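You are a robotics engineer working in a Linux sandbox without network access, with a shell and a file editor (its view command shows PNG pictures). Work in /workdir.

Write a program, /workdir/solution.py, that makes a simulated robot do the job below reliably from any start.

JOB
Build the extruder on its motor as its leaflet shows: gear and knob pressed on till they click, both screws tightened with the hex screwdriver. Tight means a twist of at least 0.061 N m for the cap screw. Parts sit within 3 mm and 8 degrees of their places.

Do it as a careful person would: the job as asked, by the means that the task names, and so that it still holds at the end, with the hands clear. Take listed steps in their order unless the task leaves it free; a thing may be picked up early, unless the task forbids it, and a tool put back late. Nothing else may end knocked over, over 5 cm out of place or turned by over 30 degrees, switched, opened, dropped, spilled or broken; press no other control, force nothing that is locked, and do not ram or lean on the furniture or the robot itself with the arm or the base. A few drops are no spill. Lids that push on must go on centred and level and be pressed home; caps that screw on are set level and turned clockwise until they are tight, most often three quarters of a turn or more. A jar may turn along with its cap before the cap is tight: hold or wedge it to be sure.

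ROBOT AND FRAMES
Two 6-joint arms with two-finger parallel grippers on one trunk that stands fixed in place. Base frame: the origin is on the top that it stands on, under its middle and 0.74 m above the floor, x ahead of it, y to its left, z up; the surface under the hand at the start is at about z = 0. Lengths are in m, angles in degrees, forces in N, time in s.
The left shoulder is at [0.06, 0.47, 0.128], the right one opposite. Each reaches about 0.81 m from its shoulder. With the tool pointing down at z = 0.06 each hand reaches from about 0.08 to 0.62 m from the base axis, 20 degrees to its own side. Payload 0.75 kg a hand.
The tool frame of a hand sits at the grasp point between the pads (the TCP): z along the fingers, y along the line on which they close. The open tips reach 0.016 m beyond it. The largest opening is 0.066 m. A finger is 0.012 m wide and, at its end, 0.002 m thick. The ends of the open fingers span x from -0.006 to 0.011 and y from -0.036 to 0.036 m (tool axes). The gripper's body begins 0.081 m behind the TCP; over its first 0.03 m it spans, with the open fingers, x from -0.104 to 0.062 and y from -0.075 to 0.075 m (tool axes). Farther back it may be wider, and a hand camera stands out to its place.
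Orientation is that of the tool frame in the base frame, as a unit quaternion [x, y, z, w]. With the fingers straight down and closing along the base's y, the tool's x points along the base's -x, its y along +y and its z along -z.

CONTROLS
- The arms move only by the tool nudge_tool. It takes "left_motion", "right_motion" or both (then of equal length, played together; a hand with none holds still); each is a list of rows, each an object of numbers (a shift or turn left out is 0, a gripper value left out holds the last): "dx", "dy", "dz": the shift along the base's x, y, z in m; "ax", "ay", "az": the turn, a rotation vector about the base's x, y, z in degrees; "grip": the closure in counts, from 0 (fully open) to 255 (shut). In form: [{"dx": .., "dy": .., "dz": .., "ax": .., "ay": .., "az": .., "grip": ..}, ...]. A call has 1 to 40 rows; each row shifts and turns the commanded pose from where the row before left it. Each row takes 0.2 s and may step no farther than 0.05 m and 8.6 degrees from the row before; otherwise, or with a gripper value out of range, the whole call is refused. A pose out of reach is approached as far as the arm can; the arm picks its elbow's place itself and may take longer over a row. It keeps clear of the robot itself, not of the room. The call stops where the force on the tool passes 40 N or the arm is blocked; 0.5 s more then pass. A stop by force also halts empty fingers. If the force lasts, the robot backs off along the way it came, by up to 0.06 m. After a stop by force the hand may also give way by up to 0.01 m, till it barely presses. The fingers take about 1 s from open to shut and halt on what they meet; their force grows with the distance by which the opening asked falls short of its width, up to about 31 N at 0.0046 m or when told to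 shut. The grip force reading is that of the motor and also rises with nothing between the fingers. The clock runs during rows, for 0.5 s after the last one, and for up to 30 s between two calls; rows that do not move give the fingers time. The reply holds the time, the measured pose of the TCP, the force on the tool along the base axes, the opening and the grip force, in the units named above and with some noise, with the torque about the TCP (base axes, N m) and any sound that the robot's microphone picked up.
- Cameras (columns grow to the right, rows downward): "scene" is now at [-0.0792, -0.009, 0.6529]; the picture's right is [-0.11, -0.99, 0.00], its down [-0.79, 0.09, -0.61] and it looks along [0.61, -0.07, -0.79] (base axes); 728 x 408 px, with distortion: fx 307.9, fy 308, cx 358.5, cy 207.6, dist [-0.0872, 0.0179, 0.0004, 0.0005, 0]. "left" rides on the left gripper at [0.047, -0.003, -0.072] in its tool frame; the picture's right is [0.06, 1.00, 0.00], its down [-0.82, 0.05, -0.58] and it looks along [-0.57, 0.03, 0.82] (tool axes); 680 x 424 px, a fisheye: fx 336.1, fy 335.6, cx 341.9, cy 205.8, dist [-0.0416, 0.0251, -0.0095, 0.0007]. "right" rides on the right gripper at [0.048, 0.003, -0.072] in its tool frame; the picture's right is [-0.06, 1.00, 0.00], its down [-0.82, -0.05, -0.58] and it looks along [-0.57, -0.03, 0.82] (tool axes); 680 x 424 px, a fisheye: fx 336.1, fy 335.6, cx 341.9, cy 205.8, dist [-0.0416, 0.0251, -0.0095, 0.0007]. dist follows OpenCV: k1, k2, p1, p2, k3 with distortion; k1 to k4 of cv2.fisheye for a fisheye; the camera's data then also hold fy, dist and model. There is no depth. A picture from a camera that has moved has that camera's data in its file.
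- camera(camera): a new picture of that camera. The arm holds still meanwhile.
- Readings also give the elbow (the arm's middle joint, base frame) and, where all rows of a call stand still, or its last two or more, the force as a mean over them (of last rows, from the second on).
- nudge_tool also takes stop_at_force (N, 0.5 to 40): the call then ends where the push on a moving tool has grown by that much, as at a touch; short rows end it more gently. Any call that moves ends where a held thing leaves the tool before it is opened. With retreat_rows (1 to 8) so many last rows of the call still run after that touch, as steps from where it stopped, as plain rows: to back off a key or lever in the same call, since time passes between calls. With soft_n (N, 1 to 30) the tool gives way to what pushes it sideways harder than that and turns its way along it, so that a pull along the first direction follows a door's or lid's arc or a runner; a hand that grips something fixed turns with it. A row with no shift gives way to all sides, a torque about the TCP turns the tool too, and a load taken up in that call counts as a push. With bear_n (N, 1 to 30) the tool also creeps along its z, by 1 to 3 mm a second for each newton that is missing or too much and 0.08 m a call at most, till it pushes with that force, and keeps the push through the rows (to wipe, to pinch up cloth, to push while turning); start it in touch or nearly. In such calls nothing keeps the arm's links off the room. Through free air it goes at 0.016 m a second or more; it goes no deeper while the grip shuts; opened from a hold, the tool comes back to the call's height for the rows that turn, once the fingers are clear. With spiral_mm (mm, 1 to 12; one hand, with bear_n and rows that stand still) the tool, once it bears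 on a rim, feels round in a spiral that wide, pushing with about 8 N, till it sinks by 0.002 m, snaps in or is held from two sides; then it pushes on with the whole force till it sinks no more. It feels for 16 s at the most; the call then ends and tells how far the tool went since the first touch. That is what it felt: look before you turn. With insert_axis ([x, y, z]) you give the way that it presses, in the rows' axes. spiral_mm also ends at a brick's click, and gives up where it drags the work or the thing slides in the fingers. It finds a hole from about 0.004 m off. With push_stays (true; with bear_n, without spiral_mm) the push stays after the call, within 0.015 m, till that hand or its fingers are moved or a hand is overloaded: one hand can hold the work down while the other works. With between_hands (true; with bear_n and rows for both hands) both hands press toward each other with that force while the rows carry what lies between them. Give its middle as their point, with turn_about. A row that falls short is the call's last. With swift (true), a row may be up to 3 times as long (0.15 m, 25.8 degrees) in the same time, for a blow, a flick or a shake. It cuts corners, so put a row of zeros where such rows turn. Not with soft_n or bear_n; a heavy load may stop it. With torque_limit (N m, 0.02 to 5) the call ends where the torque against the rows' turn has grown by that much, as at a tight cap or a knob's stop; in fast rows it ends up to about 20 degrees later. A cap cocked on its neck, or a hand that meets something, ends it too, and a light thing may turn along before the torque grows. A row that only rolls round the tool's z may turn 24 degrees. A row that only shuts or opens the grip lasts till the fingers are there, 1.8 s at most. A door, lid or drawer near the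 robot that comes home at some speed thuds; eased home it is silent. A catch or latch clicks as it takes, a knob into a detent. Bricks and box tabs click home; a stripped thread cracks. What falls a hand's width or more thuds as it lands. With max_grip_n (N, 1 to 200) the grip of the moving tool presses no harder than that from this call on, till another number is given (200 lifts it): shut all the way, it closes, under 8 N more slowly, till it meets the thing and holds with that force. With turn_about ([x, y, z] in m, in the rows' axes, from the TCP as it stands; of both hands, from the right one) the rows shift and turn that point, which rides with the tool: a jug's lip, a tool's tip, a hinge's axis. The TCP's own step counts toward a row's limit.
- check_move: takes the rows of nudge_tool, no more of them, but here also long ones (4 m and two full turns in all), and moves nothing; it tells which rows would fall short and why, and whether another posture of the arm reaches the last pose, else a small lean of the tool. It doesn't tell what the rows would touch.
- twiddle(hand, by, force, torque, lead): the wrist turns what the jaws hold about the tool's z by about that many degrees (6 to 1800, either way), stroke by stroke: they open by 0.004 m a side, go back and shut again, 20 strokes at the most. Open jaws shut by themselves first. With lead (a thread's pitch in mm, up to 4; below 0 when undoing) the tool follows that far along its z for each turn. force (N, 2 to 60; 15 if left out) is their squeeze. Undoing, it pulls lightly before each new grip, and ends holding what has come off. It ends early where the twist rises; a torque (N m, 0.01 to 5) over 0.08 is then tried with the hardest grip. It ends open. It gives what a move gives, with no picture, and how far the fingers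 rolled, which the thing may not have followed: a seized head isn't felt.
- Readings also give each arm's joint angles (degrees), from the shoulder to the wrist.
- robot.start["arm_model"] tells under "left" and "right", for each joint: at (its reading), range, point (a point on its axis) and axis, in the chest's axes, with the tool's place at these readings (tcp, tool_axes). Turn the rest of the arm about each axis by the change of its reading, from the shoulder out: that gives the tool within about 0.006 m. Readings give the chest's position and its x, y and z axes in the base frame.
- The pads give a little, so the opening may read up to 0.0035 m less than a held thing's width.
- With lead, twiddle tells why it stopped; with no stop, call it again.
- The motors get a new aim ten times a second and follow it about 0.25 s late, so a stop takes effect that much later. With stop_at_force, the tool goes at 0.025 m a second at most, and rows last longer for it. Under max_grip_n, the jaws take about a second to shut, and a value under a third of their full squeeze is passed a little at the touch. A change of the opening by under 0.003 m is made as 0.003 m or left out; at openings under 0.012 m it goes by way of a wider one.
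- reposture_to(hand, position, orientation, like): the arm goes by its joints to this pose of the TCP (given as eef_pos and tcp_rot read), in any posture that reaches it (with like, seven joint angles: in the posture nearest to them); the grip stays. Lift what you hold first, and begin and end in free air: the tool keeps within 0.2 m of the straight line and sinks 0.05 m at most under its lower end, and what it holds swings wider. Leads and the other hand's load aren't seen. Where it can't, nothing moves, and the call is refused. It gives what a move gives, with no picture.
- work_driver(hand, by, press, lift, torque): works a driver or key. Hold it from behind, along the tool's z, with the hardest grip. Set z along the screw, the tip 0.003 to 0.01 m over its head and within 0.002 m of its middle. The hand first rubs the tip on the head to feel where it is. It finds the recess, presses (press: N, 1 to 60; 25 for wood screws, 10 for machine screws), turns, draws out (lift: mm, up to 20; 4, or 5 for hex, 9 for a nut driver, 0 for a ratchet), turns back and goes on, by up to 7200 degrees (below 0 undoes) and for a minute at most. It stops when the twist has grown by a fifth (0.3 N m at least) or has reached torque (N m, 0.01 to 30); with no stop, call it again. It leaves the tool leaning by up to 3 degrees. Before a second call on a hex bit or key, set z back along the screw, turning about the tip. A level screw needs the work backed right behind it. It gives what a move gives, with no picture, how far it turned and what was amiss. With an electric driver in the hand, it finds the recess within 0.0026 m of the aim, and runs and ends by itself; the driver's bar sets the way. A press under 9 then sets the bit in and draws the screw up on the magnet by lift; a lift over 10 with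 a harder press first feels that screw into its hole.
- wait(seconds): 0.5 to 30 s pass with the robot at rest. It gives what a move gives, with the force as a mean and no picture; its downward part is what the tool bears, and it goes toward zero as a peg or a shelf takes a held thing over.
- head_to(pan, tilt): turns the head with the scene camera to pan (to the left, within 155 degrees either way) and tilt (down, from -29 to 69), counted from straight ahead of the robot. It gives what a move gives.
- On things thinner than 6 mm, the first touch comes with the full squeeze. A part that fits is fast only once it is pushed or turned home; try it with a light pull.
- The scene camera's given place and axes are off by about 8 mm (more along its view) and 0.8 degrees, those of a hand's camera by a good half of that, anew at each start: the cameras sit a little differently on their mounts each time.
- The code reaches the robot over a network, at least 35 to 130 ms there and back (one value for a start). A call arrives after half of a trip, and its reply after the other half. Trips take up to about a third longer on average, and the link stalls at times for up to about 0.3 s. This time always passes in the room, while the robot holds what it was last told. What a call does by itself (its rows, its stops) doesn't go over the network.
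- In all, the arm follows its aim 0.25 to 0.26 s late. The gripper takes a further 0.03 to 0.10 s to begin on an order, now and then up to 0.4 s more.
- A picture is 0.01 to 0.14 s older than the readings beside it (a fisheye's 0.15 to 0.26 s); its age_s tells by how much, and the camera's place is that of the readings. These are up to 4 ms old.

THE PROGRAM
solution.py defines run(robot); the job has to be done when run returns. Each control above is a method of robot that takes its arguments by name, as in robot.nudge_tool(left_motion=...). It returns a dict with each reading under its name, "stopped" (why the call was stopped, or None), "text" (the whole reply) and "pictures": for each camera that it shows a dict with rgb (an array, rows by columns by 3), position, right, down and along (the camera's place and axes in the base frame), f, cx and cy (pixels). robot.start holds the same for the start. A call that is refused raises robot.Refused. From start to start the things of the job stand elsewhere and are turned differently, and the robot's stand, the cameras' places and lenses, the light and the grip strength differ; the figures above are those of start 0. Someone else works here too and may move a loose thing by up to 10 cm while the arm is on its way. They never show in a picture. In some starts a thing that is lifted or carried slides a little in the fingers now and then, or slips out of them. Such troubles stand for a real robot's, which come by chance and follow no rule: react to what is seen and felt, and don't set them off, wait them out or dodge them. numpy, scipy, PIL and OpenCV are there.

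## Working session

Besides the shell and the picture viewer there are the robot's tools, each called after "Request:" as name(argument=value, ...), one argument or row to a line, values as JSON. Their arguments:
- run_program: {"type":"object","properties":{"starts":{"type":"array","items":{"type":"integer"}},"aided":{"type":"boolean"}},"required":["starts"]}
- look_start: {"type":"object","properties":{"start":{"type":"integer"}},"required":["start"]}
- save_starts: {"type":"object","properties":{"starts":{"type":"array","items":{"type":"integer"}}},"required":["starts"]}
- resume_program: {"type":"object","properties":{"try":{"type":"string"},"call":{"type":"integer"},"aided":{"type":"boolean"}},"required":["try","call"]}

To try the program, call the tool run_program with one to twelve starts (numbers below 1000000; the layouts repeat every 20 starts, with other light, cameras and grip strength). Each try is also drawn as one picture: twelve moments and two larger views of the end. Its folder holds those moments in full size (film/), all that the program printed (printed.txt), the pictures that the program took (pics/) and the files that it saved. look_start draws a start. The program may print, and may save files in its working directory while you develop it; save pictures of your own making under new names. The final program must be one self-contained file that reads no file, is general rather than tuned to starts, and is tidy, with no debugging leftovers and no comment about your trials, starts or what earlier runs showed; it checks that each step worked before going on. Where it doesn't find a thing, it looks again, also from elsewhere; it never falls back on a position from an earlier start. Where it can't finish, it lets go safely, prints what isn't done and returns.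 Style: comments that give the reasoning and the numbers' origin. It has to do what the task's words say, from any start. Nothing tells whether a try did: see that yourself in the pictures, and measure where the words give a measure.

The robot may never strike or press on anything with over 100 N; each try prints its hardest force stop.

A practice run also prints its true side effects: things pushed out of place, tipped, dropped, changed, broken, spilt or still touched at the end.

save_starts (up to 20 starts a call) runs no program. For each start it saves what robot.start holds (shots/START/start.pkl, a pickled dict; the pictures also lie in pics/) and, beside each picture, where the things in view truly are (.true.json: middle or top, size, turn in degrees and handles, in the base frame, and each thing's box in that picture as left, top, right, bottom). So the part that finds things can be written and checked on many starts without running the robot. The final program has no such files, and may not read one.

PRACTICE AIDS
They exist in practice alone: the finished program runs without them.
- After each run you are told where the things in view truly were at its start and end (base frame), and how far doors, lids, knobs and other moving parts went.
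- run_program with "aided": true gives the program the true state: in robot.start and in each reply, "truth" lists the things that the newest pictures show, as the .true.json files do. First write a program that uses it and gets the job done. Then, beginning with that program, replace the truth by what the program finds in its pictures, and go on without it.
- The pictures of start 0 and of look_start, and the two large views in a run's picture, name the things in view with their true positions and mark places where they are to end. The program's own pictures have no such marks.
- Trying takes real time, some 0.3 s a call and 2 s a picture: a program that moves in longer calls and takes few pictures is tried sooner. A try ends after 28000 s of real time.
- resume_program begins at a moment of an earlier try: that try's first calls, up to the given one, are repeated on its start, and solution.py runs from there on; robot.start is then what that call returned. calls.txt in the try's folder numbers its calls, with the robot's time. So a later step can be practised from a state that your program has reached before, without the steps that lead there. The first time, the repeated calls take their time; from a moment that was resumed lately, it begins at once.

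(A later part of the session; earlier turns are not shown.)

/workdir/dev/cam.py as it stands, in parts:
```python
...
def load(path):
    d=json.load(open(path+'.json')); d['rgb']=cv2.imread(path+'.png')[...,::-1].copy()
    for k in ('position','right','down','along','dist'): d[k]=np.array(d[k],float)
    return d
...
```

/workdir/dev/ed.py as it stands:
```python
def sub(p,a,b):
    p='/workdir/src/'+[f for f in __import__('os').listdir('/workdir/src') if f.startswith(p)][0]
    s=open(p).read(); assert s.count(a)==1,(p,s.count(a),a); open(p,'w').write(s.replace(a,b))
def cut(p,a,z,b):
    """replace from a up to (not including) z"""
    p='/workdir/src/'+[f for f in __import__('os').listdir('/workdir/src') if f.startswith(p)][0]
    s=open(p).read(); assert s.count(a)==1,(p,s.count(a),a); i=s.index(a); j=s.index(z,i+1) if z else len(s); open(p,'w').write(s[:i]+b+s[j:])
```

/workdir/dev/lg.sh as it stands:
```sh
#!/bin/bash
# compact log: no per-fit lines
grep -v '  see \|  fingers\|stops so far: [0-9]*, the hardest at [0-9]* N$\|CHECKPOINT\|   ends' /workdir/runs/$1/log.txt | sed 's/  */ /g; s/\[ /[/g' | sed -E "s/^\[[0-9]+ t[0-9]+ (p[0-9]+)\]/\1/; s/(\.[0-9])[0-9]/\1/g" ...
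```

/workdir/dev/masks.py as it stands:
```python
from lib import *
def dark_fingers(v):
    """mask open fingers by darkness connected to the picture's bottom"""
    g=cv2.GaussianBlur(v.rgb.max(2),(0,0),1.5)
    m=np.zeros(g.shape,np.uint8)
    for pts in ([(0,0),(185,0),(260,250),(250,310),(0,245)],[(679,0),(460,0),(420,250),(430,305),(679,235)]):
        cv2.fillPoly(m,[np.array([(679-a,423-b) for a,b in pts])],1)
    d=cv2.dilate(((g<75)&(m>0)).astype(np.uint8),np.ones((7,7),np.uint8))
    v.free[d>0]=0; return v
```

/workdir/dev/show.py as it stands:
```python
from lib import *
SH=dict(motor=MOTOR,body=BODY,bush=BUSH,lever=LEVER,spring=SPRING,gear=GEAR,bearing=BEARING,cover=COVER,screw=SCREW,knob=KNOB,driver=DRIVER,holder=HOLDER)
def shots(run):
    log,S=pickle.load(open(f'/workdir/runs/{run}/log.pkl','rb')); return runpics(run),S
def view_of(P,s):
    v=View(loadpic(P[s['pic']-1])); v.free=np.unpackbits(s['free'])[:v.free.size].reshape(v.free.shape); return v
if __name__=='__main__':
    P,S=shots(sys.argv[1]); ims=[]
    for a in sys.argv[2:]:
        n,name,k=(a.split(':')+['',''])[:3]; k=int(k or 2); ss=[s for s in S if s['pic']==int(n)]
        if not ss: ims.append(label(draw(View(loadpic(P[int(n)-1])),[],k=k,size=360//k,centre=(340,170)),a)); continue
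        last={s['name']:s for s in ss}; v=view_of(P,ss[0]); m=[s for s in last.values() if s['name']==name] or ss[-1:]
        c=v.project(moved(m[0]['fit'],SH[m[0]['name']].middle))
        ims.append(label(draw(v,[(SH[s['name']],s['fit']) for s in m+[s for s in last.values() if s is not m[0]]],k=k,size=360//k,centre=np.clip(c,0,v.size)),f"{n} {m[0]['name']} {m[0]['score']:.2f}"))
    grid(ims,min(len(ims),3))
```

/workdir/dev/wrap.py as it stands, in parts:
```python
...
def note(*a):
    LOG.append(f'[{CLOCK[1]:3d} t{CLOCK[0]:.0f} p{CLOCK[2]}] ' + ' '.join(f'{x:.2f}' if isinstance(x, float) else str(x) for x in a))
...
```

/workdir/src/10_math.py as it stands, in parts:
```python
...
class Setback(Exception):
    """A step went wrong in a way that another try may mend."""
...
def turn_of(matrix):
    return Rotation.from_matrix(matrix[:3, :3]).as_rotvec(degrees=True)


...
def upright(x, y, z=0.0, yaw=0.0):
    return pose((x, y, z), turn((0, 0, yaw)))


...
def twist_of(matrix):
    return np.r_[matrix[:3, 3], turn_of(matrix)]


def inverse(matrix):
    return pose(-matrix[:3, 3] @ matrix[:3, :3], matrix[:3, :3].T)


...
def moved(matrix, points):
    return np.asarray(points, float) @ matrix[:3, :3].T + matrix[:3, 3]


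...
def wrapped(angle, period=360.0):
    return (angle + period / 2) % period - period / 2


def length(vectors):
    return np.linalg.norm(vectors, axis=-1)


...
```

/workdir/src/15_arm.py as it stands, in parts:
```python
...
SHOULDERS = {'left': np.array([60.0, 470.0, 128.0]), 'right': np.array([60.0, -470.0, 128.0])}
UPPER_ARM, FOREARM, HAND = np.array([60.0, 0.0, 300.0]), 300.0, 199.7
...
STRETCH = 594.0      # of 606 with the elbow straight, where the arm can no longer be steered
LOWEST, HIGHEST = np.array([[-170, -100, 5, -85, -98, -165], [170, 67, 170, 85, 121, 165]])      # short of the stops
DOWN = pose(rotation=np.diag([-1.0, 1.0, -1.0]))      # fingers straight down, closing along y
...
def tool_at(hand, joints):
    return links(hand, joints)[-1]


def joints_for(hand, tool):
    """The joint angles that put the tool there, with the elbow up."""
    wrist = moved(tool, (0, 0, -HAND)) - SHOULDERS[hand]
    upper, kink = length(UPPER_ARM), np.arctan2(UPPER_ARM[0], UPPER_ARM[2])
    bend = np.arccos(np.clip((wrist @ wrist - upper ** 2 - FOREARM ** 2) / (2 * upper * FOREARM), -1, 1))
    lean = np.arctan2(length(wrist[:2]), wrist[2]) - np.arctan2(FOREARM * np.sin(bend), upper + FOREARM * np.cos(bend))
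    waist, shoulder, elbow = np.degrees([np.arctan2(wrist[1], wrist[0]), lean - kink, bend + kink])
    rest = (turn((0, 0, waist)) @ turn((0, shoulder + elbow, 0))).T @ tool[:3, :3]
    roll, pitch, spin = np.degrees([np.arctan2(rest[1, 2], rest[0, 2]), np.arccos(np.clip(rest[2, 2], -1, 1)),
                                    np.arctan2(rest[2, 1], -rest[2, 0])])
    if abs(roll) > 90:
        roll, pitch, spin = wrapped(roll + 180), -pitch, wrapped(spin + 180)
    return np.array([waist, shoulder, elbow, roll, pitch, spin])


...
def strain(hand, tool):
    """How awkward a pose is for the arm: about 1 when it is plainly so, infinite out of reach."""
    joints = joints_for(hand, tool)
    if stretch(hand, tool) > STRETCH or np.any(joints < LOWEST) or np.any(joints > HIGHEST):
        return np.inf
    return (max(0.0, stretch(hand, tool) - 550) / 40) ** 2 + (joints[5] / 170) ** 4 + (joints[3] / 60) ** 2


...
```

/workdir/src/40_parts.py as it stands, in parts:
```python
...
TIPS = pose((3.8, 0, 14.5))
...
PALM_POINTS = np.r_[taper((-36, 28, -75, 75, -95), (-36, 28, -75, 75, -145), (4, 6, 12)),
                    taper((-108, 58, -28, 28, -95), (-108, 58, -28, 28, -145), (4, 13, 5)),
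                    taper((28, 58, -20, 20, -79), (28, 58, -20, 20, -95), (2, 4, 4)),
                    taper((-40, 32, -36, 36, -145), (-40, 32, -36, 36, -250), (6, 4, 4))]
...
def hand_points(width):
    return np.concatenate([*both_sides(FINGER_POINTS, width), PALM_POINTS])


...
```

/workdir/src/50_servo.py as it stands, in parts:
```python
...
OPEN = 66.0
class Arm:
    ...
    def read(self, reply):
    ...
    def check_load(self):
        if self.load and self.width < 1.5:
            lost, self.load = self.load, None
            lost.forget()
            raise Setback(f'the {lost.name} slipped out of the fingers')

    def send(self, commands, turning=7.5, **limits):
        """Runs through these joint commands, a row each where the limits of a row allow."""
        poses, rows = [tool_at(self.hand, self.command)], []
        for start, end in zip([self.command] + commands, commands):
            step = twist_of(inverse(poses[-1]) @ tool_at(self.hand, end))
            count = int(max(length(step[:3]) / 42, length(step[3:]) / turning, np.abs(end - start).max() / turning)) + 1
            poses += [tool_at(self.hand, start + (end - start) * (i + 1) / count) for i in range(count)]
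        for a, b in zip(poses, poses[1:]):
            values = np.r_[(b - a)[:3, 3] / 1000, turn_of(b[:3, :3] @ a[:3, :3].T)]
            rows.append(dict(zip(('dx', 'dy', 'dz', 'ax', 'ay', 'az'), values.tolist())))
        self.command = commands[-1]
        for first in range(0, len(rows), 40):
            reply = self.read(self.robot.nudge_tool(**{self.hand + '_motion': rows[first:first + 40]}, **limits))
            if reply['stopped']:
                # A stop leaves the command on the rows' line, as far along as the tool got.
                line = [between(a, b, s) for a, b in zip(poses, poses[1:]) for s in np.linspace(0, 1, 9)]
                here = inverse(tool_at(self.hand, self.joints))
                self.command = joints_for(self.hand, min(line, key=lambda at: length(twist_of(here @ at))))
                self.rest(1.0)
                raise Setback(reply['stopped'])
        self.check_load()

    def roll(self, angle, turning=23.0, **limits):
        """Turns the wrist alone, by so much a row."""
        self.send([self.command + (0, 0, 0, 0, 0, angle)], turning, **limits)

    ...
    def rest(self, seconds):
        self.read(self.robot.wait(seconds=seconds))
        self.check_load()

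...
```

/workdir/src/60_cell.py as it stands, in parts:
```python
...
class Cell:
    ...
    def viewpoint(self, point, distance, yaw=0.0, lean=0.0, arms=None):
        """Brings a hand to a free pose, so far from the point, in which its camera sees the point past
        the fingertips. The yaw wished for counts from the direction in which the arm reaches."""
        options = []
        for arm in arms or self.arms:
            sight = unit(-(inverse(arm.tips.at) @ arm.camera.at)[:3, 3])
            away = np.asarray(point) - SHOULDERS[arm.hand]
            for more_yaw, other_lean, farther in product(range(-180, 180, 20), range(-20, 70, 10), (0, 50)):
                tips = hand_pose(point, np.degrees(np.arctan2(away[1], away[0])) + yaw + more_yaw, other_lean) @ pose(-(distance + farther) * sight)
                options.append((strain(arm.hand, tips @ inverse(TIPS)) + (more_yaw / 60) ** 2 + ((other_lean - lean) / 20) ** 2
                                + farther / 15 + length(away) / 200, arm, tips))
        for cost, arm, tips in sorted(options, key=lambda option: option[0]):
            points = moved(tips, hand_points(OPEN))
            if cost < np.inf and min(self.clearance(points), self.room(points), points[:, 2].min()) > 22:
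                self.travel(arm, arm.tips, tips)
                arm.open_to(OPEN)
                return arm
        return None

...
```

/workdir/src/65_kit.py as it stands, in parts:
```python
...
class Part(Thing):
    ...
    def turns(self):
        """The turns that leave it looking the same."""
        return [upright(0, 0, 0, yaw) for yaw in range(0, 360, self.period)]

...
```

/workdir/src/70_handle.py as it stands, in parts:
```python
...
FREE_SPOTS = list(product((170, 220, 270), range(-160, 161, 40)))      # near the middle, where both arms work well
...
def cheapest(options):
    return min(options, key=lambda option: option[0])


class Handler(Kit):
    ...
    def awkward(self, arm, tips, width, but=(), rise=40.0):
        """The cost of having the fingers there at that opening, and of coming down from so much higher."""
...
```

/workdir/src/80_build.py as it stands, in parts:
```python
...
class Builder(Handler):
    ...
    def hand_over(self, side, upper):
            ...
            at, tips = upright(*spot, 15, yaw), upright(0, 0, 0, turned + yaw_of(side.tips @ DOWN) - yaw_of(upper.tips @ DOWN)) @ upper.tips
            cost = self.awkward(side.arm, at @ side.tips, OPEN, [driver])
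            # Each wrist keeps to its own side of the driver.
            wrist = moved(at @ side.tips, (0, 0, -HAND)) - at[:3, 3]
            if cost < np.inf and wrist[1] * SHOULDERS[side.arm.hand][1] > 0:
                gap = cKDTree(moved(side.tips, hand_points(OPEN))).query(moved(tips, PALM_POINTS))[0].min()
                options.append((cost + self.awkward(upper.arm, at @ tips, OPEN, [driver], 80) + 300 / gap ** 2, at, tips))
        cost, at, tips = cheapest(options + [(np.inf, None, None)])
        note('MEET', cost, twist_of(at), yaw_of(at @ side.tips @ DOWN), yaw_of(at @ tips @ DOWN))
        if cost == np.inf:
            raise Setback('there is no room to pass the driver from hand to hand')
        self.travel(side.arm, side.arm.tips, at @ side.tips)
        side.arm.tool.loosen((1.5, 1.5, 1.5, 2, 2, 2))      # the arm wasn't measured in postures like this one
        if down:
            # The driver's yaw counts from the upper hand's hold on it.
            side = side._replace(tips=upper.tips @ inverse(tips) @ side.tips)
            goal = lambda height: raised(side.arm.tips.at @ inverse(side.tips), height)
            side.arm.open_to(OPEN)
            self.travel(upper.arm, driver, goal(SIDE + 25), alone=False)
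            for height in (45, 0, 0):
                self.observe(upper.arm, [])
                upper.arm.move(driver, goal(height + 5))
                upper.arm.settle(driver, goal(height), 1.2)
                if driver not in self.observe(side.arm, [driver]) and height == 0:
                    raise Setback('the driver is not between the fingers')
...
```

```bash
cd /workdir/dev; grep -n 'p10[0-4]\]' ../runs/020_start3/log.txt | cut -c1-170; python3 show.py 020_start3 101:screw:2 102:screw:2 104:screw:2 106:screw:2 108:screw:2 110:screw:2; python3 - <<'E'
import pickle,numpy as np
np.set_printoptions(precision=1,suppress=True,linewidth=200)
log,S=pickle.load(open('../runs/020_start3/log.pkl','rb'))
p=0
for i,(n,kw,r) in enumerate(log):
    p+=n=='camera'
    if 100<=p<=103 and n!='camera': print(i+1,p,n,len(kw.get('right_motion',[])), np.array(r.get('right_joint angles',[0])), np.array(r.get('right_eef_pos',[0]))*1000, np.array(r['right_wrist_force']))
E
```

```text
417:[580 t913 p100]    see screw 0.62 177 m 0.34 [-0.06 -0.65  0.29 -0.23  0.09 -0.  ] 0.1s
418:[580 t913 p100]    see motor 0.51 53 m 0.00 [ 0.18 -0.3   0.1   0.04 -0.01  0.02] 0.1s
419:[580 t913 p100]    see cover 0.68 214 m 0.00 [-0.14  0.19  0.41  0.14  0.05 -0.06] 0.0s
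420:[580 t913 p100]    see body 0.50 28 m 0.00 [-0.34  0.05  0.13 -0.   -0.01  0.09] 0.0s
421:[580 t913 p100]    see lever 0.65 46 m 0.00 [-0.02 -0.2   0.15  0.07  0.   -0.08] 0.0s
422:[586 t924 p100]   settled 5 [0.27 0.57 0.86]
423:[588 t925 p101]    see screw 0.63 177 m 0.34 [-0.04 -0.44  0.42 -0.15 -0.08  0.  ] 0.1s
424:[588 t925 p101]    see motor 0.48 58 m 0.00 [-0.01 -0.11 -0.    0.04 -0.01  0.03] 0.1s
425:[588 t925 p101]    see cover 0.65 218 m 0.00 [ 0.05  0.12  0.17  0.18  0.14 -0.  ] 0.0s
426:[588 t925 p101]    see body 0.56 37 m 0.00 [-0.33  0.09  0.16  0.   -0.01  0.06] 0.0s
427:[588 t925 p101]    see lever 0.66 62 m 0.00 [-0.04 -0.06  0.1   0.04  0.    0.07] 0.0s
428:[588 t925 p101] grip [ 0.35  0.09 -4.57 -1.49 -1.42  1.08] doubt [0.26 0.5  0.5  0.44 0.27 0.53]
429:[594 t938 p101]   settled 6 [-0.16 -0.17  0.15]
430:[596 t941 p101]   lower 0.16 lag -0.09 push 0.20
431:[598 t942 p102]    see screw 0.69 158 m 0.27 [-1.6  -2.74  0.92 -3.91  2.27  0.02] 0.1s
432:[598 t942 p102]   screw tip [-1.75 -2.32 -4.27] 4.78
433:[598 t942 p102] lowered [-1.07  2.73 21.63  4.17  2.25  0.06]
434:[602 t946 p103]    see screw 0.69 177 m 0.32 [ 0.47  1.06  1.36  5.51 -3.17 -0.03] 0.1s
435:[602 t946 p103]    see motor 0.44 55 m 0.00 [ 0.01 -0.26 -0.04  0.05 -0.03  0.  ] 0.1s
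436:[602 t946 p103]    see cover 0.67 223 m 0.00 [-0.22  0.11 -0.1   0.2   0.31  0.8 ] 0.1s
437:[602 t946 p103]    see body 0.86 19 m 0.00 [-0.21  0.15  0.06 -0.01 -0.03  0.03] 0.0s
438:[602 t946 p103]    see lever 0.67 58 m 0.00 [-0.03 -0.14  0.05  0.04  0.    0.01] 0.1s
439:[602 t946 p103] grip [ 0.65  0.08 -4.8  -1.51 -1.91  1.11] doubt [0.36 0.66 0.68 0.56 0.33 0.56]
440:[607 t957 p103]   settled 5 [-0.38  0.01 -0.11]
441:[610 t961 p103]   lower -2.81 lag -1.31 push -0.90
442:[612 t962 p104]    see screw 0.68 148 m 0.22 [-1.74 -3.07  1.15 -4.21  2.37  0.01] 0.1s
443:[612 t962 p104]    see screw 0.69 150 m 0.20 [-2.9  -4.74  1.91 -5.22  3.06  0.01] 0.1s
444:[612 t962 p104]    see screw 0.68 154 m 0.19 [-3.94 -6.14  2.69 -5.62  3.48  0.02] 0.2s
445:[612 t962 p104]    see screw 0.69 150 m 0.20 [-2.9  -4.74  1.91 -5.22  3.06  0.01] 0.1s
446:[612 t962 p104]   screw tip [-2.24 -3.43 -7.02] 5.23
447:[612 t962 p104] lowered [-1.78  3.7  18.87  4.48  2.62  0.27]
581 100 nudge_tool 1 [65.6 31.3  0.  68.5 -4.1 49.  10.2] [319.9  77.5 131.4] [-1.9 -3.5 -0.7]
582 100 nudge_tool 7 [65.3 31.2  0.  69.5 -4.3 47.8 10.4] [323.7  75.6 128.1] [0.5 0.5 2.2]
583 100 nudge_tool 7 [65.5 31.5  0.  69.  -4.  48.  10.1] [321.4  78.1 128. ] [-0.2  1.3  1.3]
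584 100 nudge_tool 7 [65.3 31.5  0.  68.8 -4.  48.2 10.2] [323.6  77.1 129. ] [1.4 1.5 2.1]
585 100 nudge_tool 7 [65.2 31.7  0.  68.6 -3.6 48.1 10.2] [323.5  78.3 128.8] [1.6 0.5 2.8]
586 100 nudge_tool 7 [65.3 31.5  0.  68.8 -3.7 48.   9.9] [322.6  78.  129.3] [-0.5  0.1  2.3]
587 100 wait 0 [65.3 31.5  0.  68.9 -3.7 48.   9.9] [322.5  77.9 128.8] [-0.7 -0.8  2.2]
589 101 nudge_tool 7 [65.2 31.3  0.  68.9 -3.4 48.1  9.8] [322.4  77.2 130.1] [1.1 1.6 2.1]
590 101 nudge_tool 7 [65.4 31.9  0.  68.4 -3.8 48.5 10.2] [322.   78.8 126.8] [1.1 0.5 2.5]
591 101 nudge_tool 7 [65.4 31.5  0.  68.8 -4.1 48.1 10.5] [323.   77.7 128.7] [0.8 1.6 2.1]
592 101 nudge_tool 7 [65.3 31.7  0.  68.4 -3.8 48.5 10.1] [323.2  77.9 128.6] [0.5 0.5 1.7]
593 101 nudge_tool 7 [65.4 31.6  0.  68.8 -3.8 48.2 10.1] [321.8  78.  128.4] [0.7 1.2 2.2]
594 101 nudge_tool 7 [65.3 31.6  0.  68.7 -3.6 48.3 10.1] [322.2  77.6 128.8] [0.  1.1 1.7]
595 101 nudge_tool 3 [65.3 31.7  0.  69.1 -3.7 47.7 10.2] [322.1  78.  125.2] [0.8 1.  2.7]
596 101 nudge_tool 3 [65.3 31.9  0.  69.4 -3.7 47.3 10.2] [322.2  77.8 122.3] [1.8 1.4 2.1]
597 101 wait 0 [65.3 31.9  0.  69.4 -3.7 47.3 10.2] [322.1  77.7 121.8] [0.5 0.6 1.9]
599 102 nudge_tool 4 [65.3 31.8  0.  68.7 -3.3 48.6  9.7] [321.1  77.4 126. ] [ 0.9  0.4 -2.4]
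600 102 nudge_tool 6 [65.5 29.4  0.  74.4 -5.7 40.3 12.2] [323.9  77.4 127.5] [2.1 0.7 1.9]
601 102 wait 0 [65.5 29.4  0.  74.4 -5.7 40.3 12.2] [323.8  77.4 127. ] [-0.1  0.2  0.9]
603 103 nudge_tool 7 [65.3 31.7  0.  68.3 -3.4 48.8 10. ] [322.   78.4 129.1] [0.1 0.2 2.7]
604 103 nudge_tool 7 [65.3 32.   0.  68.1 -3.5 49.1  9.9] [321.7  78.1 127.4] [0.3 1.5 1.8]
605 103 nudge_tool 7 [65.4 32.2  0.  67.6 -3.4 49.5  9.6] [321.7  79.1 128.2] [0.9 1.  2.7]
606 103 nudge_tool 7 [65.4 32.   0.  67.9 -3.8 49.4 10.1] [321.8  78.  128.2] [0.4 1.1 1.4]
607 103 nudge_tool 7 [65.3 31.9  0.  68.  -3.3 49.1  9.6] [321.9  78.2 128.4] [0.5 1.3 1.9]
608 103 nudge_tool 3 [65.3 32.1  0.  68.4 -3.3 48.7  9.6] [321.8  78.  125. ] [0.8 1.  2.3]
609 103 nudge_tool 3 [65.3 32.1  0.  68.8 -3.4 48.2  9.6] [321.7  78.  122.9] [0.5 1.5 1.6]
610 103 nudge_tool 2 [65.3 32.3  0.  69.3 -3.4 47.7  9.6] [321.7  77.5 119.2] [0.6 2.2 1. ]
611 103 wait 0 [65.3 32.3  0.  69.3 -3.4 47.7  9.7] [321.7  77.4 118.8] [-0.5 -1.   1. ]
```

View /workdir/dev/a.png

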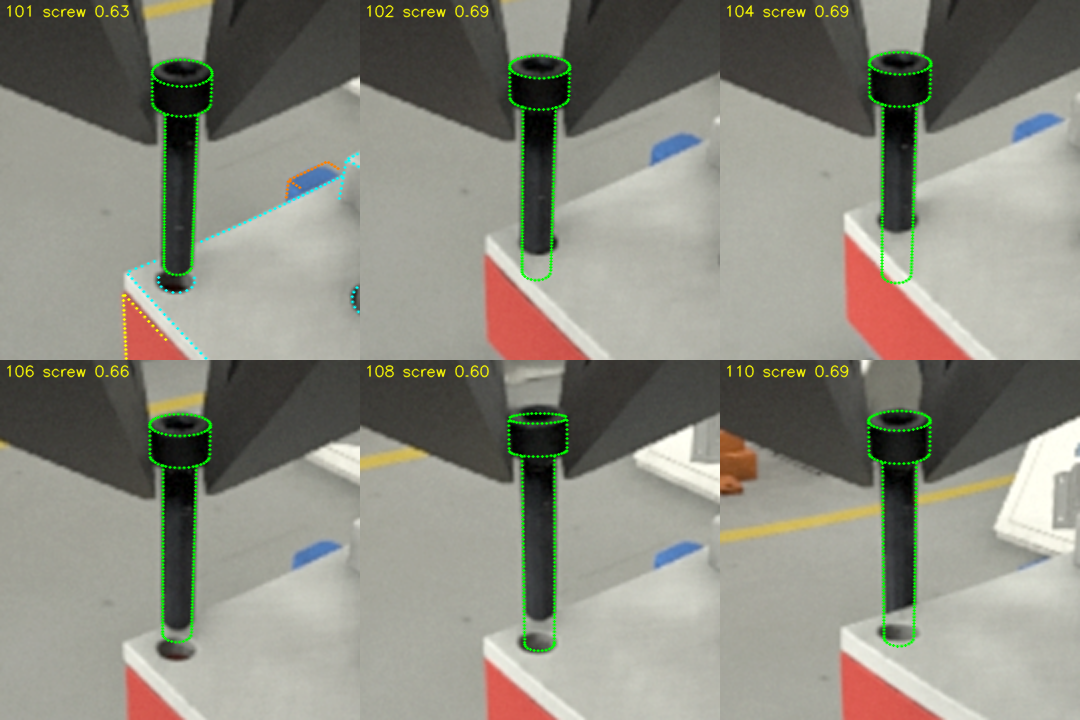

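```bash
cd /workdir/dev; grep -n 'p1\(09\|1[0-4]\)\].*screw' ../runs/020_start0/log.txt | cut -c1-150; python3 show.py 020_start0 108:screw:2 109:screw:2 110:screw:2 112:screw:2 113:screw:2 114:screw:2
```

```text
446:[579 t840 p109]    see screw 0.56 180 m 0.30 [ 0.41 -0.24  0.47  0.23 -0.41  0.01] 0.0s
447:[579 t840 p109]    see screw 0.63 167 m 0.41 [-3.14 13.04  2.07 20.62  4.98  0.01] 0.1s
448:[579 t840 p109] SLID screw [ 1.13  0.04 -0.83 -0.37 21.21  0.36] 0.63
449:[579 t840 p109]    see screw 0.57 177 m 0.49 [-4.13 15.45 12.36 30.1   7.87  0.31] 0.3s
450:[579 t840 p109]    see screw 0.57 177 m 0.49 [-4.12 15.4  12.31 29.97  7.84  0.31] 0.1s
452:[582 t846 p110]    see screw 0.63 170 m 0.16 [ 0.15 -0.1   0.05 -0.22 -0.31 -0.  ] 0.0s
453:[582 t846 p110]    see screw 0.74 183 m 0.22 [  3.43  -3.53   2.81 -11.56 -11.27  -0.11] 0.1s
454:[582 t846 p110] SLID screw [  2.62   0.05  -3.65   0.12 -16.15  -0.07] 0.74
459:[582 t846 p110] SETBACK put in the screw the screw has turned in the fingers
460:[586 t855 p111]    see screw 0.69 183 m 0.21 [-0.37 -0.63  0.34  0.26 -0.16  0.  ] 0.1s
466:[590 t860 p112]    see screw 0.68 183 m 0.22 [-0.3  -0.48  0.38  0.09 -0.03  0.  ] 0.1s
474:[601 t876 p113]    see screw 0.74 165 m 0.22 [-0.35 -0.55  0.29 -0.29  0.23 -0.  ] 0.1s
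475:[601 t876 p113]   screw tip [-0.67  0.98 -2.09] 0.45
482:[612 t890 p114]    see screw 0.43 82 m 0.00 [-2.18  1.26  1.17 -0.29 -0.3   0.  ] 0.0s
483:[612 t890 p114] placed screw [ 1.62  0.29  0.46 -0.03  0.24  0.  ]
485:[612 t890 p114] STEP 16 tighten a screw
```

View /workdir/dev/a.png

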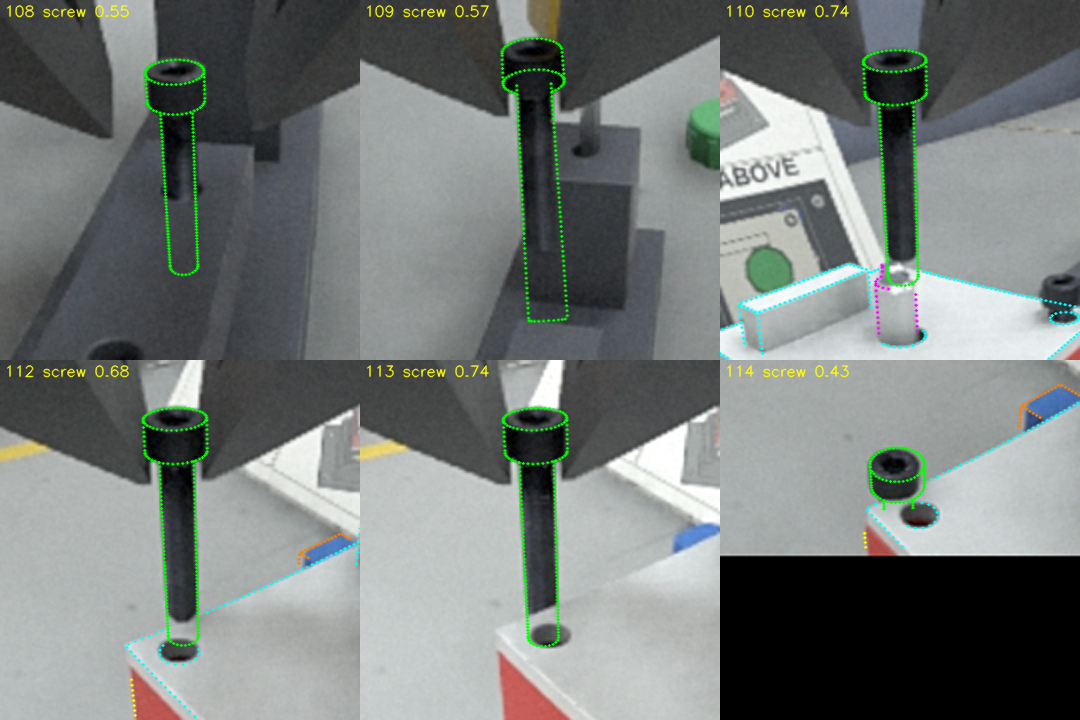

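```bash
cd /workdir/dev; ./lg.sh 020_start5 130 | awk '/STEP 10/,/STEP 13/' | grep -v 'lead ' | head -32; grep -n 'see bearing' ../runs/020_start5/log.txt | cut -c1-130 | tail -8; for s in 0 3 6; do grep 'see bearing\|placed bearing' ../runs/020_start$s/log.txt | cut -c1-130 | tail -2; done
```

```text
p63 STEP 10 put in the bearing
p65 PLAN bearing left 10.8 best put 4.4 lean 12.0
p66 settled 1 [-0.2 0.7 -0.5]
p68 took bearing [-0.0 0.1 0.7 0.1 0.2 -0.2] width 20.5
p69 held [-0.3 0.0 -2.4 -0.1 -0.6 0.0] 20.5
p70 settled 3 [-0.0 -0.1 -0.5]
p71 grip [-0.3 0.0 -2.3 -0.1 -1.0 0.0] doubt [0.2 0.4 0.5 0.4 0.3 0.5]
p71 settled 4 [-0.1 -0.5 -0.1]
p71 lower 2.3 lag 2.5 push 4.7
p71 lowered [0.4 -1.4 6.0 -0.5 -0.0 0. ]
p74 placed bearing [-0.4 0.2 2.1 0. -0.0 0. ]
p74 STEP 11 straighten the lever
p74 STEP 12 put in the cover
p76 PLAN cover left 2.5 best put 0.6 lean 12.0
p77 settled 6 [0.7 -0.0 0.8]
p79 took cover [0.5 -1.4 0.1 0.2 0.2 0.1] width 28.9
p80 held [0. 0.0 -4.0 -0.1 -0.5 0.6] 28.9
p82 settled 6 [-0.2 -0.9 -1. ]
p83 grip [0.1 -0.0 -4.0 -0.1 -2.2 0.3] doubt [0.3 0.4 0.6 0.2 0.2 0.1]
p83 settled 1 [0.3 -0.2 0.1]
p83 lower 15.6 lag 3.2 push 4.1
p83 lowered [-0.0 -0.1 15.6 -0.5 -0.4 0.0]
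p84 grip [0.1 -0.0 -4.0 -0.1 -2.4 0.3] doubt [0.4 0.3 0.6 0.2 0.3 0.1]
p84 settled 1 [0.1 -0.2 1.1]
p84 lower 6.0 lag 5.5 push 4.3
p84 lowered [-0.1 -0.1 6.0 -0.7 -0.4 -0.1]
p85 grip [0.1 -0.0 -4.0 -0.1 -2.5 0.3 ] doubt [0.4 0.3 0.6 0.2 0.3 0.1]
p85 settled 11 [-0.8 -0.2 0.0]
p85 lower 6.5 lag 4.2 push 7.1
p85 lowered [-0.1 0.0 6.5 -0.3 -0.0 -0.0]
p86 grip [0.1 -0.0 -4.0 -0.1 -2.3 0.3 ] doubt [0.4 0.4 0.6 0.2 0.3 0.1]
p86 settled 6 [-0.1 -0.3 -0.5]
285:[363 t555 p69]    see bearing 0.67 226 m 0.00 [ 0.38 -1.09 -0.67 -0.96 -0.37  0.01] 0.1s
287:[366 t560 p70]    see bearing 0.70 226 m 0.00 [ 0.37 -0.53 -0.76 -0.15 -0.16  0.  ] 0.1s
292:[372 t569 p71]    see bearing 0.69 220 m 0.00 [ 0.29 -0.42 -0.7   0.09  0.02  0.  ] 0.0s
303:[384 t586 p72]    see bearing 0.40 212 m 0.00 [ 0.54 -0.51  2.31  0.04  0.04  0.06] 0.0s
304:[384 t586 p72]    see bearing 0.39 212 m 0.00 [ 0.75 -0.71  1.8   0.01  0.03  0.03] 0.0s
308:[389 t597 p73]    see bearing 0.47 228 m 0.00 [ 1.11 -0.19  2.75  0.05  0.06  0.06] 0.1s
309:[389 t597 p73]    see bearing 0.48 226 m 0.00 [ 1.09 -1.04  0.03  0.09  0.01  0.05] 0.0s
313:[393 t602 p74]    see bearing 0.57 227 m 0.00 [-0.69  0.14  2.04 -0.01 -0.   -0.02] 0.0s
[426 t614 p81]    see bearing 0.85 200 m 0.00 [-0.42  0.65 -1.41 -0.12 -0.08 -0.05] 0.0s
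[426 t614 p81] placed bearing [-0.03  0.09  0.09  0.    0.01  0.  ]
[421 t649 p72]    see bearing 0.81 222 m 0.00 [ 0.71  0.23 -1.21 -0.05  0.04 -0.01] 0.0s
[421 t649 p72] placed bearing [-0.24  0.04  0.08 -0.    0.01 -0.  ]
[388 t572 p71]    see bearing 0.83 200 m 0.00 [-0.31  0.16 -1.24 -0.04 -0.04 -0.01] 0.0s
[388 t572 p71] placed bearing [-0.22 -0.   -0.41  0.01 -0.01 -0.  ]
```

```bash
cd /workdir/runs; for r in 01[4-8]_* 020_*; do echo "$r: $(grep -h 'SETBACK\|SLID' $r/log.txt | sed 's/  */ /g' | awk '{ $1="";$2=""; print }' | cut -c1-95 | grep -v 'driver\|tighten' | head -9 | tr '\n' ';' | cut -c1-620)"; done; grep -h 'placed' 018_*/log.txt 020_*/log.txt | sed 's/.*placed //; s/[][]//g' | awk '{a[$1]=a[$1]" "$4} END{for(k in a) print k, a[k]}'
```

```text
014_start0: 
014_start14: 
015_start0: 
015_start14: 
016_start0: 
016_start14: 
016_start5: 
017_start14: 
017_start5: 
018_start0:   p61] SETBACK put in the gear the gear has turned in the fingers;  p74] SETBACK put in the gear the gear does not go in;  p87] SETBACK put in the gear the gear does not go in;  p100] SETBACK put in the gear the gear does not go in;  p117] SETBACK press the gear on the gear does not click;  p120] SETBACK press the gear on the gear does not click;  p123] SETBACK press the gear on the gear does not click;  p126] SETBACK press the gear on the gear does not click;  p129] SETBACK press the gear on the gear does not click;
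018_start3:   p22] SETBACK put in the bush the bush is not where it was;  p31] SETBACK put in the bush the bush has turned in the fingers;  p68] SETBACK put in the spring the spring does not go in;  p81] SETBACK put in the spring the spring does not go in;  p94] SETBACK put in the spring the spring does not go in;  p107] SETBACK put in the spring the spring does not go in;  p120] SETBACK put in the spring the spring does not go in;  p133] SETBACK put in the spring the spring does not go in;  p146] SETBACK put in the spring the spring does not go in;
018_start5:   p81] SETBACK put in the gear the gear slipped out of the fingers;  p87] SETBACK put in the gear the gear slipped out of the fingers;  p96] SETBACK put in the gear the gear has turned in the fingers;  p105] SETBACK put in the gear the gear has turned in the fingers;  p118] SETBACK put in the gear the gear does not go in;  p131] SETBACK put in the gear the gear does not go in;  p144] SETBACK put in the gear the gear does not go in;
018_start6:   t99 p12] SETBACK put in the body the body is not where it was;  p28] SETBACK put in the bush the bush has turned in the fingers;  p71] SETBACK put in the bearing stopped in row 20 (right hand): the force on the tool passed ;  p74] SETBACK put in the bearing stopped in row 21 (right hand): the force on the tool passed ;  p76] SETBACK put in the bearing stopped in row 20 (right hand): the force on the tool passed ;  p78] SETBACK put in the bearing stopped in row 20 (right hand): the force on the tool passed ;  p80] SETBACK put in the bearing stopped in row 20 (right hand): the force on the tool passed ;  p82] SET
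020_start0:   p54] SETBACK put in the spring the spring has turned too far in the fingers;  p68] SLID gear [-1.63 0.19 1.71 0.37 -2.55 -0. ] 0.53;  p100] SLID screw [ 0.65 -0.02 -4.05 1.9 -1.73 0.11] 0.71;  p109] SLID screw [ 1.13 0.04 -0.83 -0.37 21.21 0.36] 0.63;  p110] SLID screw [ 2.62 0.05 -3.65 0.12 -16.15 -0.07] 0.74;  p110] SETBACK put in the screw the screw has turned in the fingers;
020_start3:   p24] SLID bush [-1.64 -0.12 -0.67 0.33 3.29 -0.14] 0.74;  p32] SETBACK put in the lever the lever slipped out of the fingers;  p32] SETBACK put in the lever stopped in row 1 (left hand): the held thing left the tool; the;  p49] SLID spring [-1.29 0.01 3.38 -0. 1.29 -0.1 ] 0.64;  p120] SETBACK put in the screw the screw does not go in;
020_start5:   p22] SETBACK put in the bush the bush is not where it was;  p92] SETBACK put in the cover the cover does not go in;  p94] SETBACK put in the cover the cover slipped out of the fingers;
020_start6:   p34] SLID lever [-1.34 0.25 1.46 -1.33 0.66 0.16] 0.56;
body  0.13 0.44 0.28 0.24 -0.06 0.79 0.2 -0.06
gear  4.5 1.6 2.21 2.1 2.29 2.08
bush  -0.19 0.1 -1.12 -1.22 -0.14 0.39 -1.14 -0.15
bearing  0.09 0.08 2.1 -0.41
spring  -0.01 1.32 -0.68 -0.27 -0.97 -0.48 0.21
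lever  1.14 -0.08 0.32 0.24 0.95 0.75 0.24 0.07
screw  0.04 0.46 -0.21 0.12 0.05 -0.16
cover  -0. 0.25 0.12
```

```bash
cd /workdir; cat dev/aid.py; ls shots | tr '\n' ' '; cat src/55_chart.py; sed -n 1,147p src/20_shape.py | grep -n 'def \|class '
```

```text
NAMES = dict(body='extruder body', bush='pivot bush', lever='tension lever', spring='pressure spring', gear='drive gear', bearing='idler bearing', cover='extruder cover', knob='feed knob')
def from_truth(cell, truth):
    T = lambda n: [t for t in truth if t['name'] == n]
    d = 1000 * np.array(T('hex screwdriver')[0]['centre'])
    cell.motor.stand(d[0] - 53, d[1] + 251, 0, 6, 2)
    cell.holder.stand(d[0] + 2, d[1] + 1, 0, 6, 2)
    cell.driver.put(cell.holder, upright(0, 0, 3.3, 0), (.5, .5, .3, 1.5, 1.5, 15)); cell.driver.known = True
    for s, y in zip(cell.screws, SOCKETS): s.put(cell.holder, pose((0, y, 4)), (.3, .3, .2, 1, 1, 0)); s.known = True
    t = T('extruder leaflet')[0]
    cell.leaflet.stand(*moved(upright(*1000 * np.array(t['centre']), t['yaw'] + 90), (-96.5, 0, 0))[:2], t['yaw'] + 90, 6, 2)
    for k, n in NAMES.items():
        for t in T(n):
            at = upright(*1000 * np.array(t['centre'][:2]), 0, t['yaw'] + 90)
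            getattr(cell, k).stand(*moved(at, (10.4, -29, 0) if k == 'lever' else (0, 0, 0))[:2], t['yaw'] + 90, 5, 4)
def run(robot):
    robot = Rec(robot)
    try: go(robot)
    finally: finish(robot)
0 1 10 11 12 13 14 15 16 17 18 19 2 3 4 5 6 7 8 9 

# ---------------------------------------------------------------------------------------------
# The table from above: where things of a colour may lie, and what stands in the way
# ---------------------------------------------------------------------------------------------

CELL = 2.0
CELLS = np.stack(np.meshgrid(np.arange(0, 780, CELL), np.arange(-640, 640, CELL), [4.0], indexing='ij'), -1)[:, :, 0]
LEVELS = np.arange(20, 281, 20)      # obstacles are stacked up from slabs that end at these heights


def disc(diameter):
    return cv2.getStructuringElement(cv2.MORPH_ELLIPSE, (int(diameter / CELL) | 1,) * 2)


def areas(mask):
    """For each cell, the area of the blob that it belongs to."""
    _, labels, stats, _ = cv2.connectedComponentsWithStats(np.uint8(mask))
    return stats[labels, cv2.CC_STAT_AREA] * CELL ** 2 * (labels > 0)


class Chart:
    """A picture laid flat on the table, with the things that are already known left out."""

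    def __init__(self, view, known):
        into = inverse(view.camera.at)
        pixels, covered = np.float32(view.project(moved(into, CELLS))), np.zeros_like(view.free)
        for thing in known:
            covered |= view.silhouette(thing.shape, into @ thing.at)
        covered = cv2.dilate(cv2.remap(covered, pixels, None, cv2.INTER_NEAREST), disc(10)) > 0
        shown = view.shows(pixels) & ~covered
        self.tint = cv2.remap(view.tint(), pixels, None, cv2.INTER_LINEAR) * shown[..., None]
        # Yellow tape runs along the table. What is between its colour and the table's is plain.
        tape = cv2.morphologyEx(np.uint8(likeness(self.tint, YELLOW) > -0.5), cv2.MORPH_OPEN, np.ones((int(50 / CELL), 1), np.uint8))
        unexplained = self.tint
        if tape.any():
            paint, near = np.median(self.tint[tape > 0], axis=0), cv2.dilate(tape, np.ones((41, 7), np.uint8))
            unexplained = self.tint - paint * (np.clip(self.tint @ paint / (paint @ paint), 0, 1.5) * near)[..., None]
        colourful, bright = length(unexplained[..., :2]) > 0.17, unexplained[..., 2]
        self.tint = self.tint * (colourful | (bright > 0.08) | (bright < -0.22))[..., None]
        # Shadows are up to a third darker than the table.
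        self.filled = ndimage.binary_fill_holes(cv2.morphologyEx(np.uint8(colourful | (bright > 0.13) | (bright < -0.42)), cv2.MORPH_CLOSE, disc(10)))
        self.filled = cv2.morphologyEx(np.uint8(self.filled & ~covered), cv2.MORPH_OPEN, disc(7))
        self.bulk = areas(cv2.morphologyEx(self.filled, cv2.MORPH_OPEN, disc(26)))

    def spots(self, thing):
        """The places that have a blob of the thing's colour and size, the likeliest first.
        A loose part lies by itself, and not on anything as big as a leaflet."""
        like = (likeness(self.tint, thing.colour) + 1) / 2
        around = like
        if thing.shape.radius < 60:
            like = like * (self.bulk < 30000)
            around = np.maximum(like, 0.5 * np.float32(self.filled))
        inner, outer = (int(side / CELL) | 1 for side in (1.2 * thing.shape.radius, 2.8 * thing.shape.radius + 6))
        ring = (cv2.blur(around, (outer, outer)) * outer ** 2 - cv2.blur(around, (inner, inner)) * inner ** 2) / (outer ** 2 - inner ** 2)
        # Far to the sides lie the next kits and the parked hands, so blobs there come last.
        response, spots = (cv2.blur(like, (inner, inner)) - 2 * ring) / (1 + (length(CELLS - (250, 0, 0)) / 460) ** 6), []
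        while response.max() > 0.05 and len(spots) < 10:
            near = length(CELLS - CELLS[np.unravel_index(response.argmax(), response.shape)]) / (thing.shape.radius + 6)
            spots.append(np.average(CELLS[near < 1], axis=0, weights=like[near < 1])[:2])
            response[near < 1.4] = 0
        return spots

    def distances(self):
        """For each level, how far each cell is from anything that high. No small part is over 20 mm
        high, nothing of the next kit over 60 mm, and the leaflets lean back by 1 in 2."""
        behind = np.zeros(self.bulk.shape)
        for row in range(1, len(behind)):
            behind[row] = (behind[row - 1] + CELL) * (self.bulk[row] > 30000) if row * CELL < 300 else \
                np.where((self.bulk[row] > 30000) | (behind[row - 1] > 20), behind[row - 1] + CELL, 0)
        heights = np.maximum(np.maximum(20 * self.filled, 60 * ((self.bulk > 0) & (self.bulk < 30000))), 2 * behind)
        spans = lambda mask: CELL * cv2.distanceTransform(np.uint8(mask), cv2.DIST_L2, 5)
        return np.stack([spans(heights <= level - 20) - spans(heights > level - 20) for level in LEVELS], -1)
7:class Solid:
10:    def __init__(self, corners, plain=False):
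16:    def heights(self, points):
19:    def distance(self, points):
23:    def hides(self, points, way, margin):
29:    def edges(self, spacing):
34:    def sides(self, eye, spacing):
38:class Post:
41:    def __init__(self, x, y, radius, low, high, plain=False):
45:    def distance(self, points):
49:    def hides(self, points, way, margin):
57:    def edges(self, spacing):
60:    def sides(self, eye, spacing):
70:class Roller(Post):
73:    def __init__(self, radius, low, high):
77:    def distance(self, points):
80:    def hides(self, points, way, margin):
83:    def edges(self, spacing):
86:    def sides(self, eye, spacing):
90:def box(x0, x1, y0, y1, z0, z1, yaw=0.0, plain=False):
94:def polygon(count, radius, z):
99:def line(start, end, spacing, one=np.zeros(3), other=np.zeros(3)):
107:def circle(x, y, radius, z, spacing, face=0):
112:class Shape:
115:    def __init__(self, solids=(), rings=(), lines=(), spacing=1.2):
131:    def distance(self, points):
134:    def hides(self, points, eye, margin=-0.05):
141:    def edges(self, eye):
```

```bash
cd /workdir/dev; python3 - <<'E'
from ed import *
# A
sub('15','''    if abs(roll) > 90:
        roll, pitch, spin = wrapped(roll + 180), -pitch, wrapped(spin + 180)
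''','')
sub('15','with the elbow up."""','with the elbow up and the wrist bent forwards."""')
sub('15','''LOWEST, HIGHEST = np.array([[-170, -100, 5, -85, -98, -165], [170, 67, 170, 85, 121, 165]])      # short of the stops''',
'''# Short of the joints' stops, and of a straight wrist, where the two rolls swing round.
LOWEST, HIGHEST = np.array([[-170, -100, 5, -120, 18, -165], [170, 67, 170, 120, 121, 165]])''')
sub('15','+ (joints[3] / 60) ** 2','+ (joints[3] / 60) ** 2 + (25 / joints[4]) ** 4')
# B
cut('50','    def send(self','    def roll(self','''    def divided(self, start, end, turning):
        """Joint commands from the start on to the end, each within a row's limits of the one before."""
        step = twist_of(inverse(tool_at(self.hand, start)) @ tool_at(self.hand, end))
        count = int(max(length(step[:3]) / 45, length(step[3:]) / turning, np.abs(end - start).max() / turning)) + 1
        stops = np.linspace(start, end, count + 1)
        return [end] if count == 1 else [joints for a, b in zip(stops, stops[1:]) for joints in self.divided(a, b, turning)]

    def send(self, commands, turning=7.5, **limits):
        """Runs through these joint commands."""
        commands = [joints for a, b in zip([self.command] + commands, commands) for joints in self.divided(a, b, turning)]
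        for first in range(0, len(commands), 40):
            poses = [tool_at(self.hand, joints) for joints in [self.command] + commands[first:first + 40]]
            steps = [np.r_[(b - a)[:3, 3] / 1000, turn_of(b[:3, :3] @ a[:3, :3].T)] for a, b in zip(poses, poses[1:])]
            rows = [dict(zip(('dx', 'dy', 'dz', 'ax', 'ay', 'az'), step.tolist())) for step in steps]
            reply = self.read(self.robot.nudge_tool(**{self.hand + '_motion': rows}, **limits))
            if reply['stopped']:
                # A stop makes the measured pose the commanded one.
                self.command, self.moves = self.joints, 1
                self.rest(1.0)
                raise Setback(reply['stopped'])
            self.command = commands[first:first + 40][-1]
        self.check_load()

''')
# handover
cut('80','''        options = []
        for spot, yaw, turned''','''        note('MEET''','''        options = []
        for turned in [np.eye(4)] if down else driver.turns():
            tips = turned @ upper.tips
            gap = cKDTree(moved(side.tips, hand_points(OPEN))).query(moved(tips, PALM_POINTS))[0].min()
            for spot, yaw in product(FREE_SPOTS, range(0, 360, 20)) if gap > 15 else ():
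                at = upright(*spot, 15, yaw)
                # Each wrist keeps to its own side of the driver.
                if (moved(at @ side.tips, (0, 0, -HAND)) - at[:3, 3])[1] * SHOULDERS[side.arm.hand][1] > 0:
                    options.append((strain(side.arm.hand, at @ side.tips @ inverse(TIPS)) + strain(upper.arm.hand, at @ tips @ inverse(TIPS))
                                    + 1000 / gap ** 2, at, tips))
        cost, at, tips = cheapest([(cost + self.awkward(side.arm, at @ side.tips, OPEN, [driver]) + self.awkward(upper.arm, at @ tips, OPEN, [driver], 80), at, tips)
                                   for cost, at, tips in sorted(options, key=lambda option: option[0])[:80]] + [(np.inf, None, None)])
''')
sub('80','''            # The driver's yaw counts from the upper hand's hold on it.
            side = side._replace(tips=upper.tips @ inverse(tips) @ side.tips)
''','')
E
grep -rh 'stopped in' ../runs/*/log.txt | sed 's/.*stopped in row [0-9]* ([a-z]* hand)//' | cut -c1-140 | sed 's/[0-9][0-9]* N/N/' | sort | uniq -c
```

```text
      2 : the force on the tool passed its limit at N (the readings are from after the stop) (hand on the other arm); the commanded pose is now t
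     27 : the force on the tool passed its limit at N (the readings are from after the stop); the commanded pose is now the measured one
      5 : the held thing left the tool; the commanded pose is now the measured one
      2 : the torque grew by the amount asked; the commanded pose is now the measured one
```

```bash
cd /workdir/dev; cat hold2.py | head -50; cat refit2.py | head -30
```

```text
from bundle import *
from masks import *
out=pickle.load(open('hold.pkl','rb'))
def build(q):
    H=Shape([box(-q['bw'],q['bw'],q['b0'],q['b1'],0,q['bz']),box(-q['sw'],q['sw'],q['s0'],q['s1'],q['bz'],q['sz']),box(-q['dw'],q['dw'],-q['dl'],q['dl'],q['bz'],q['dz'])],
            rings=[(0,q['ry'],q['rr'],q['bz']+1.2),(0,0,q['hr'],q['dz'])],spacing=1.5)
    S=Shape([Post(0,0,q['r1'],0,q['hz']-4.2),Post(0,0,q['r2'],q['hz']-4.2,q['hz'])],spacing=.8)
    return H,S
q0=dict(bw=19.8,b0=-21.7,b1=99.4,bz=2.9,sw=9.06,s0=31.8,s1=91.4,sz=18.9,dw=11.75,dl=11.75,dz=43,ry=21.9,rr=3.9,hr=2.7,y1=45.7,y2=79.5,r1=2.1,r2=3.85,hz=35)
def items(at): return lambda m,q,l:[(m[0],at@twist(l))]+[(m[1],at@twist(l)@pose((0,q[k],4))) for k in('y1','y2')]
views=[]
for run,p,C,M,sc in out[:12]:
    v=dark_fingers(View(p)); at=inverse(C)@M@pose((52,-251,0)); views.append((v,at))
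q=q0
for it in range(2):
    m=build(q); fits=[v.find(m[0],[at],pri(4,4,1,.3,.3,.7),14) for v,at in views]; print([round(f.score,2) for f in fits])
    V=[(v,items(f.at)) for (v,at),f in zip(views,fits)]
    q,L=bundle(build,q,V,[np.zeros(6)]*len(V),(2,2,1,.3,.3,.5),dict(r2=0.01),spreads=(1,1,1))
m=build(q); ims=[draw(v,fn(m,q,l)[1:2],k=8,size=55,gain=1.8) for (v,fn),l in list(zip(V,L))[7:10]]
HA=[f.at@twist(l) for f,l in zip(fits,L)]
for (v,at),h in zip(views,HA): pass
def buildd(q):
    return Shape([Solid(np.r_[polygon(6,q['r0'],q['z0']),polygon(6,q['R'],q['z1']),polygon(6,q['R'],q['z2']),polygon(6,q['r3'],q['z3'])]),Post(0,0,q['rs'],0,q['z0'])],spacing=2)
qd=dict(r0=7,z0=62,R=14,z1=73,z2=138,r3=10,z3=145,rs=2)
for it in range(2):
    md=buildd(qd); V2=[]
    for (v,_),h in zip(views,HA):
        f=v.find(md,[h@pose((0,0,3.4))@twist(np.array([0,0,0,a,b,y])) for y in (0,30) for a,b in((0,0),(1.5,-1.5),(-1.5,-1.5),(1.5,1.5),(-1.5,1.5))],pri(.7,.7,.3,2,2,5),3,[(m[0],h)],tries=10)
        V2.append((v,(lambda at:lambda mm,q,l:[(mm,at@twist(l))])(f.at)))
    qd,L2=bundle(buildd,qd,V2,[np.zeros(6)]*len(V2),(.7,.7,.3,1,1,5),spreads=(3,2,1.5,1,1))
md=buildd(qd); ims+=[draw(v,fn(md,qd,l),k=2,size=220,gain=1.2) for (v,fn),l in [list(zip(V2,L2))[i] for i in(0,4,5)]]
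grid(ims,3)
from refit import *
name=sys.argv[2]; build,q,dz=J[name]; V=[];sig=[]
if name=='lever': q.update(w=5.9,a0=-29.1,b0=-6.2,b1=5.7,ang=-6.1,px=-23.35,py=2.5,h=13.2,hr=13.2,rz=13.5)
z=dict(lever=FLOOR,gear=FLOOR+1.4,bush=FLOOR,bearing=FLOOR+6.3,spring=FLOOR+5.45)[name]
for run in sys.argv[1].split(','):
    P,S=shots(run)
    for s in S:
        if s['name']!=name or s['score']<0.4 or name in s['held'] or (s['camera']@s['fit'])[2,3]<30: continue
        v=view_of(P,s); M=s['all']['motor']; loc=inverse(M)@s['fit']
        for n,t in s['all'].items():
            if n in s['held']:
                cv2.fillConvexPoly(v.free,cv2.convexHull(np.int32(v.project(moved(t,SH[n].corners)))),0)
        at=M@upright(*loc[:2,3],z,yaw_of(loc))
        V.append((v,(lambda at,M:lambda m,q,l:[(m,at@twist(l))])(at,M))); sig.append((1,1,.1,.2,.2,2))
print(len(V)); V,sig=V[:14],sig[:14]
q,L=bundle(build,q,V,[np.zeros(6)]*len(V),sig,{k:1 for k in q},spreads=(3,2,1.5,1,1,1))
m=build(q); grid([draw(v,fn(m,q,l),k=2,size=180) for (v,fn),l in list(zip(V,L))[:6]],3)
```

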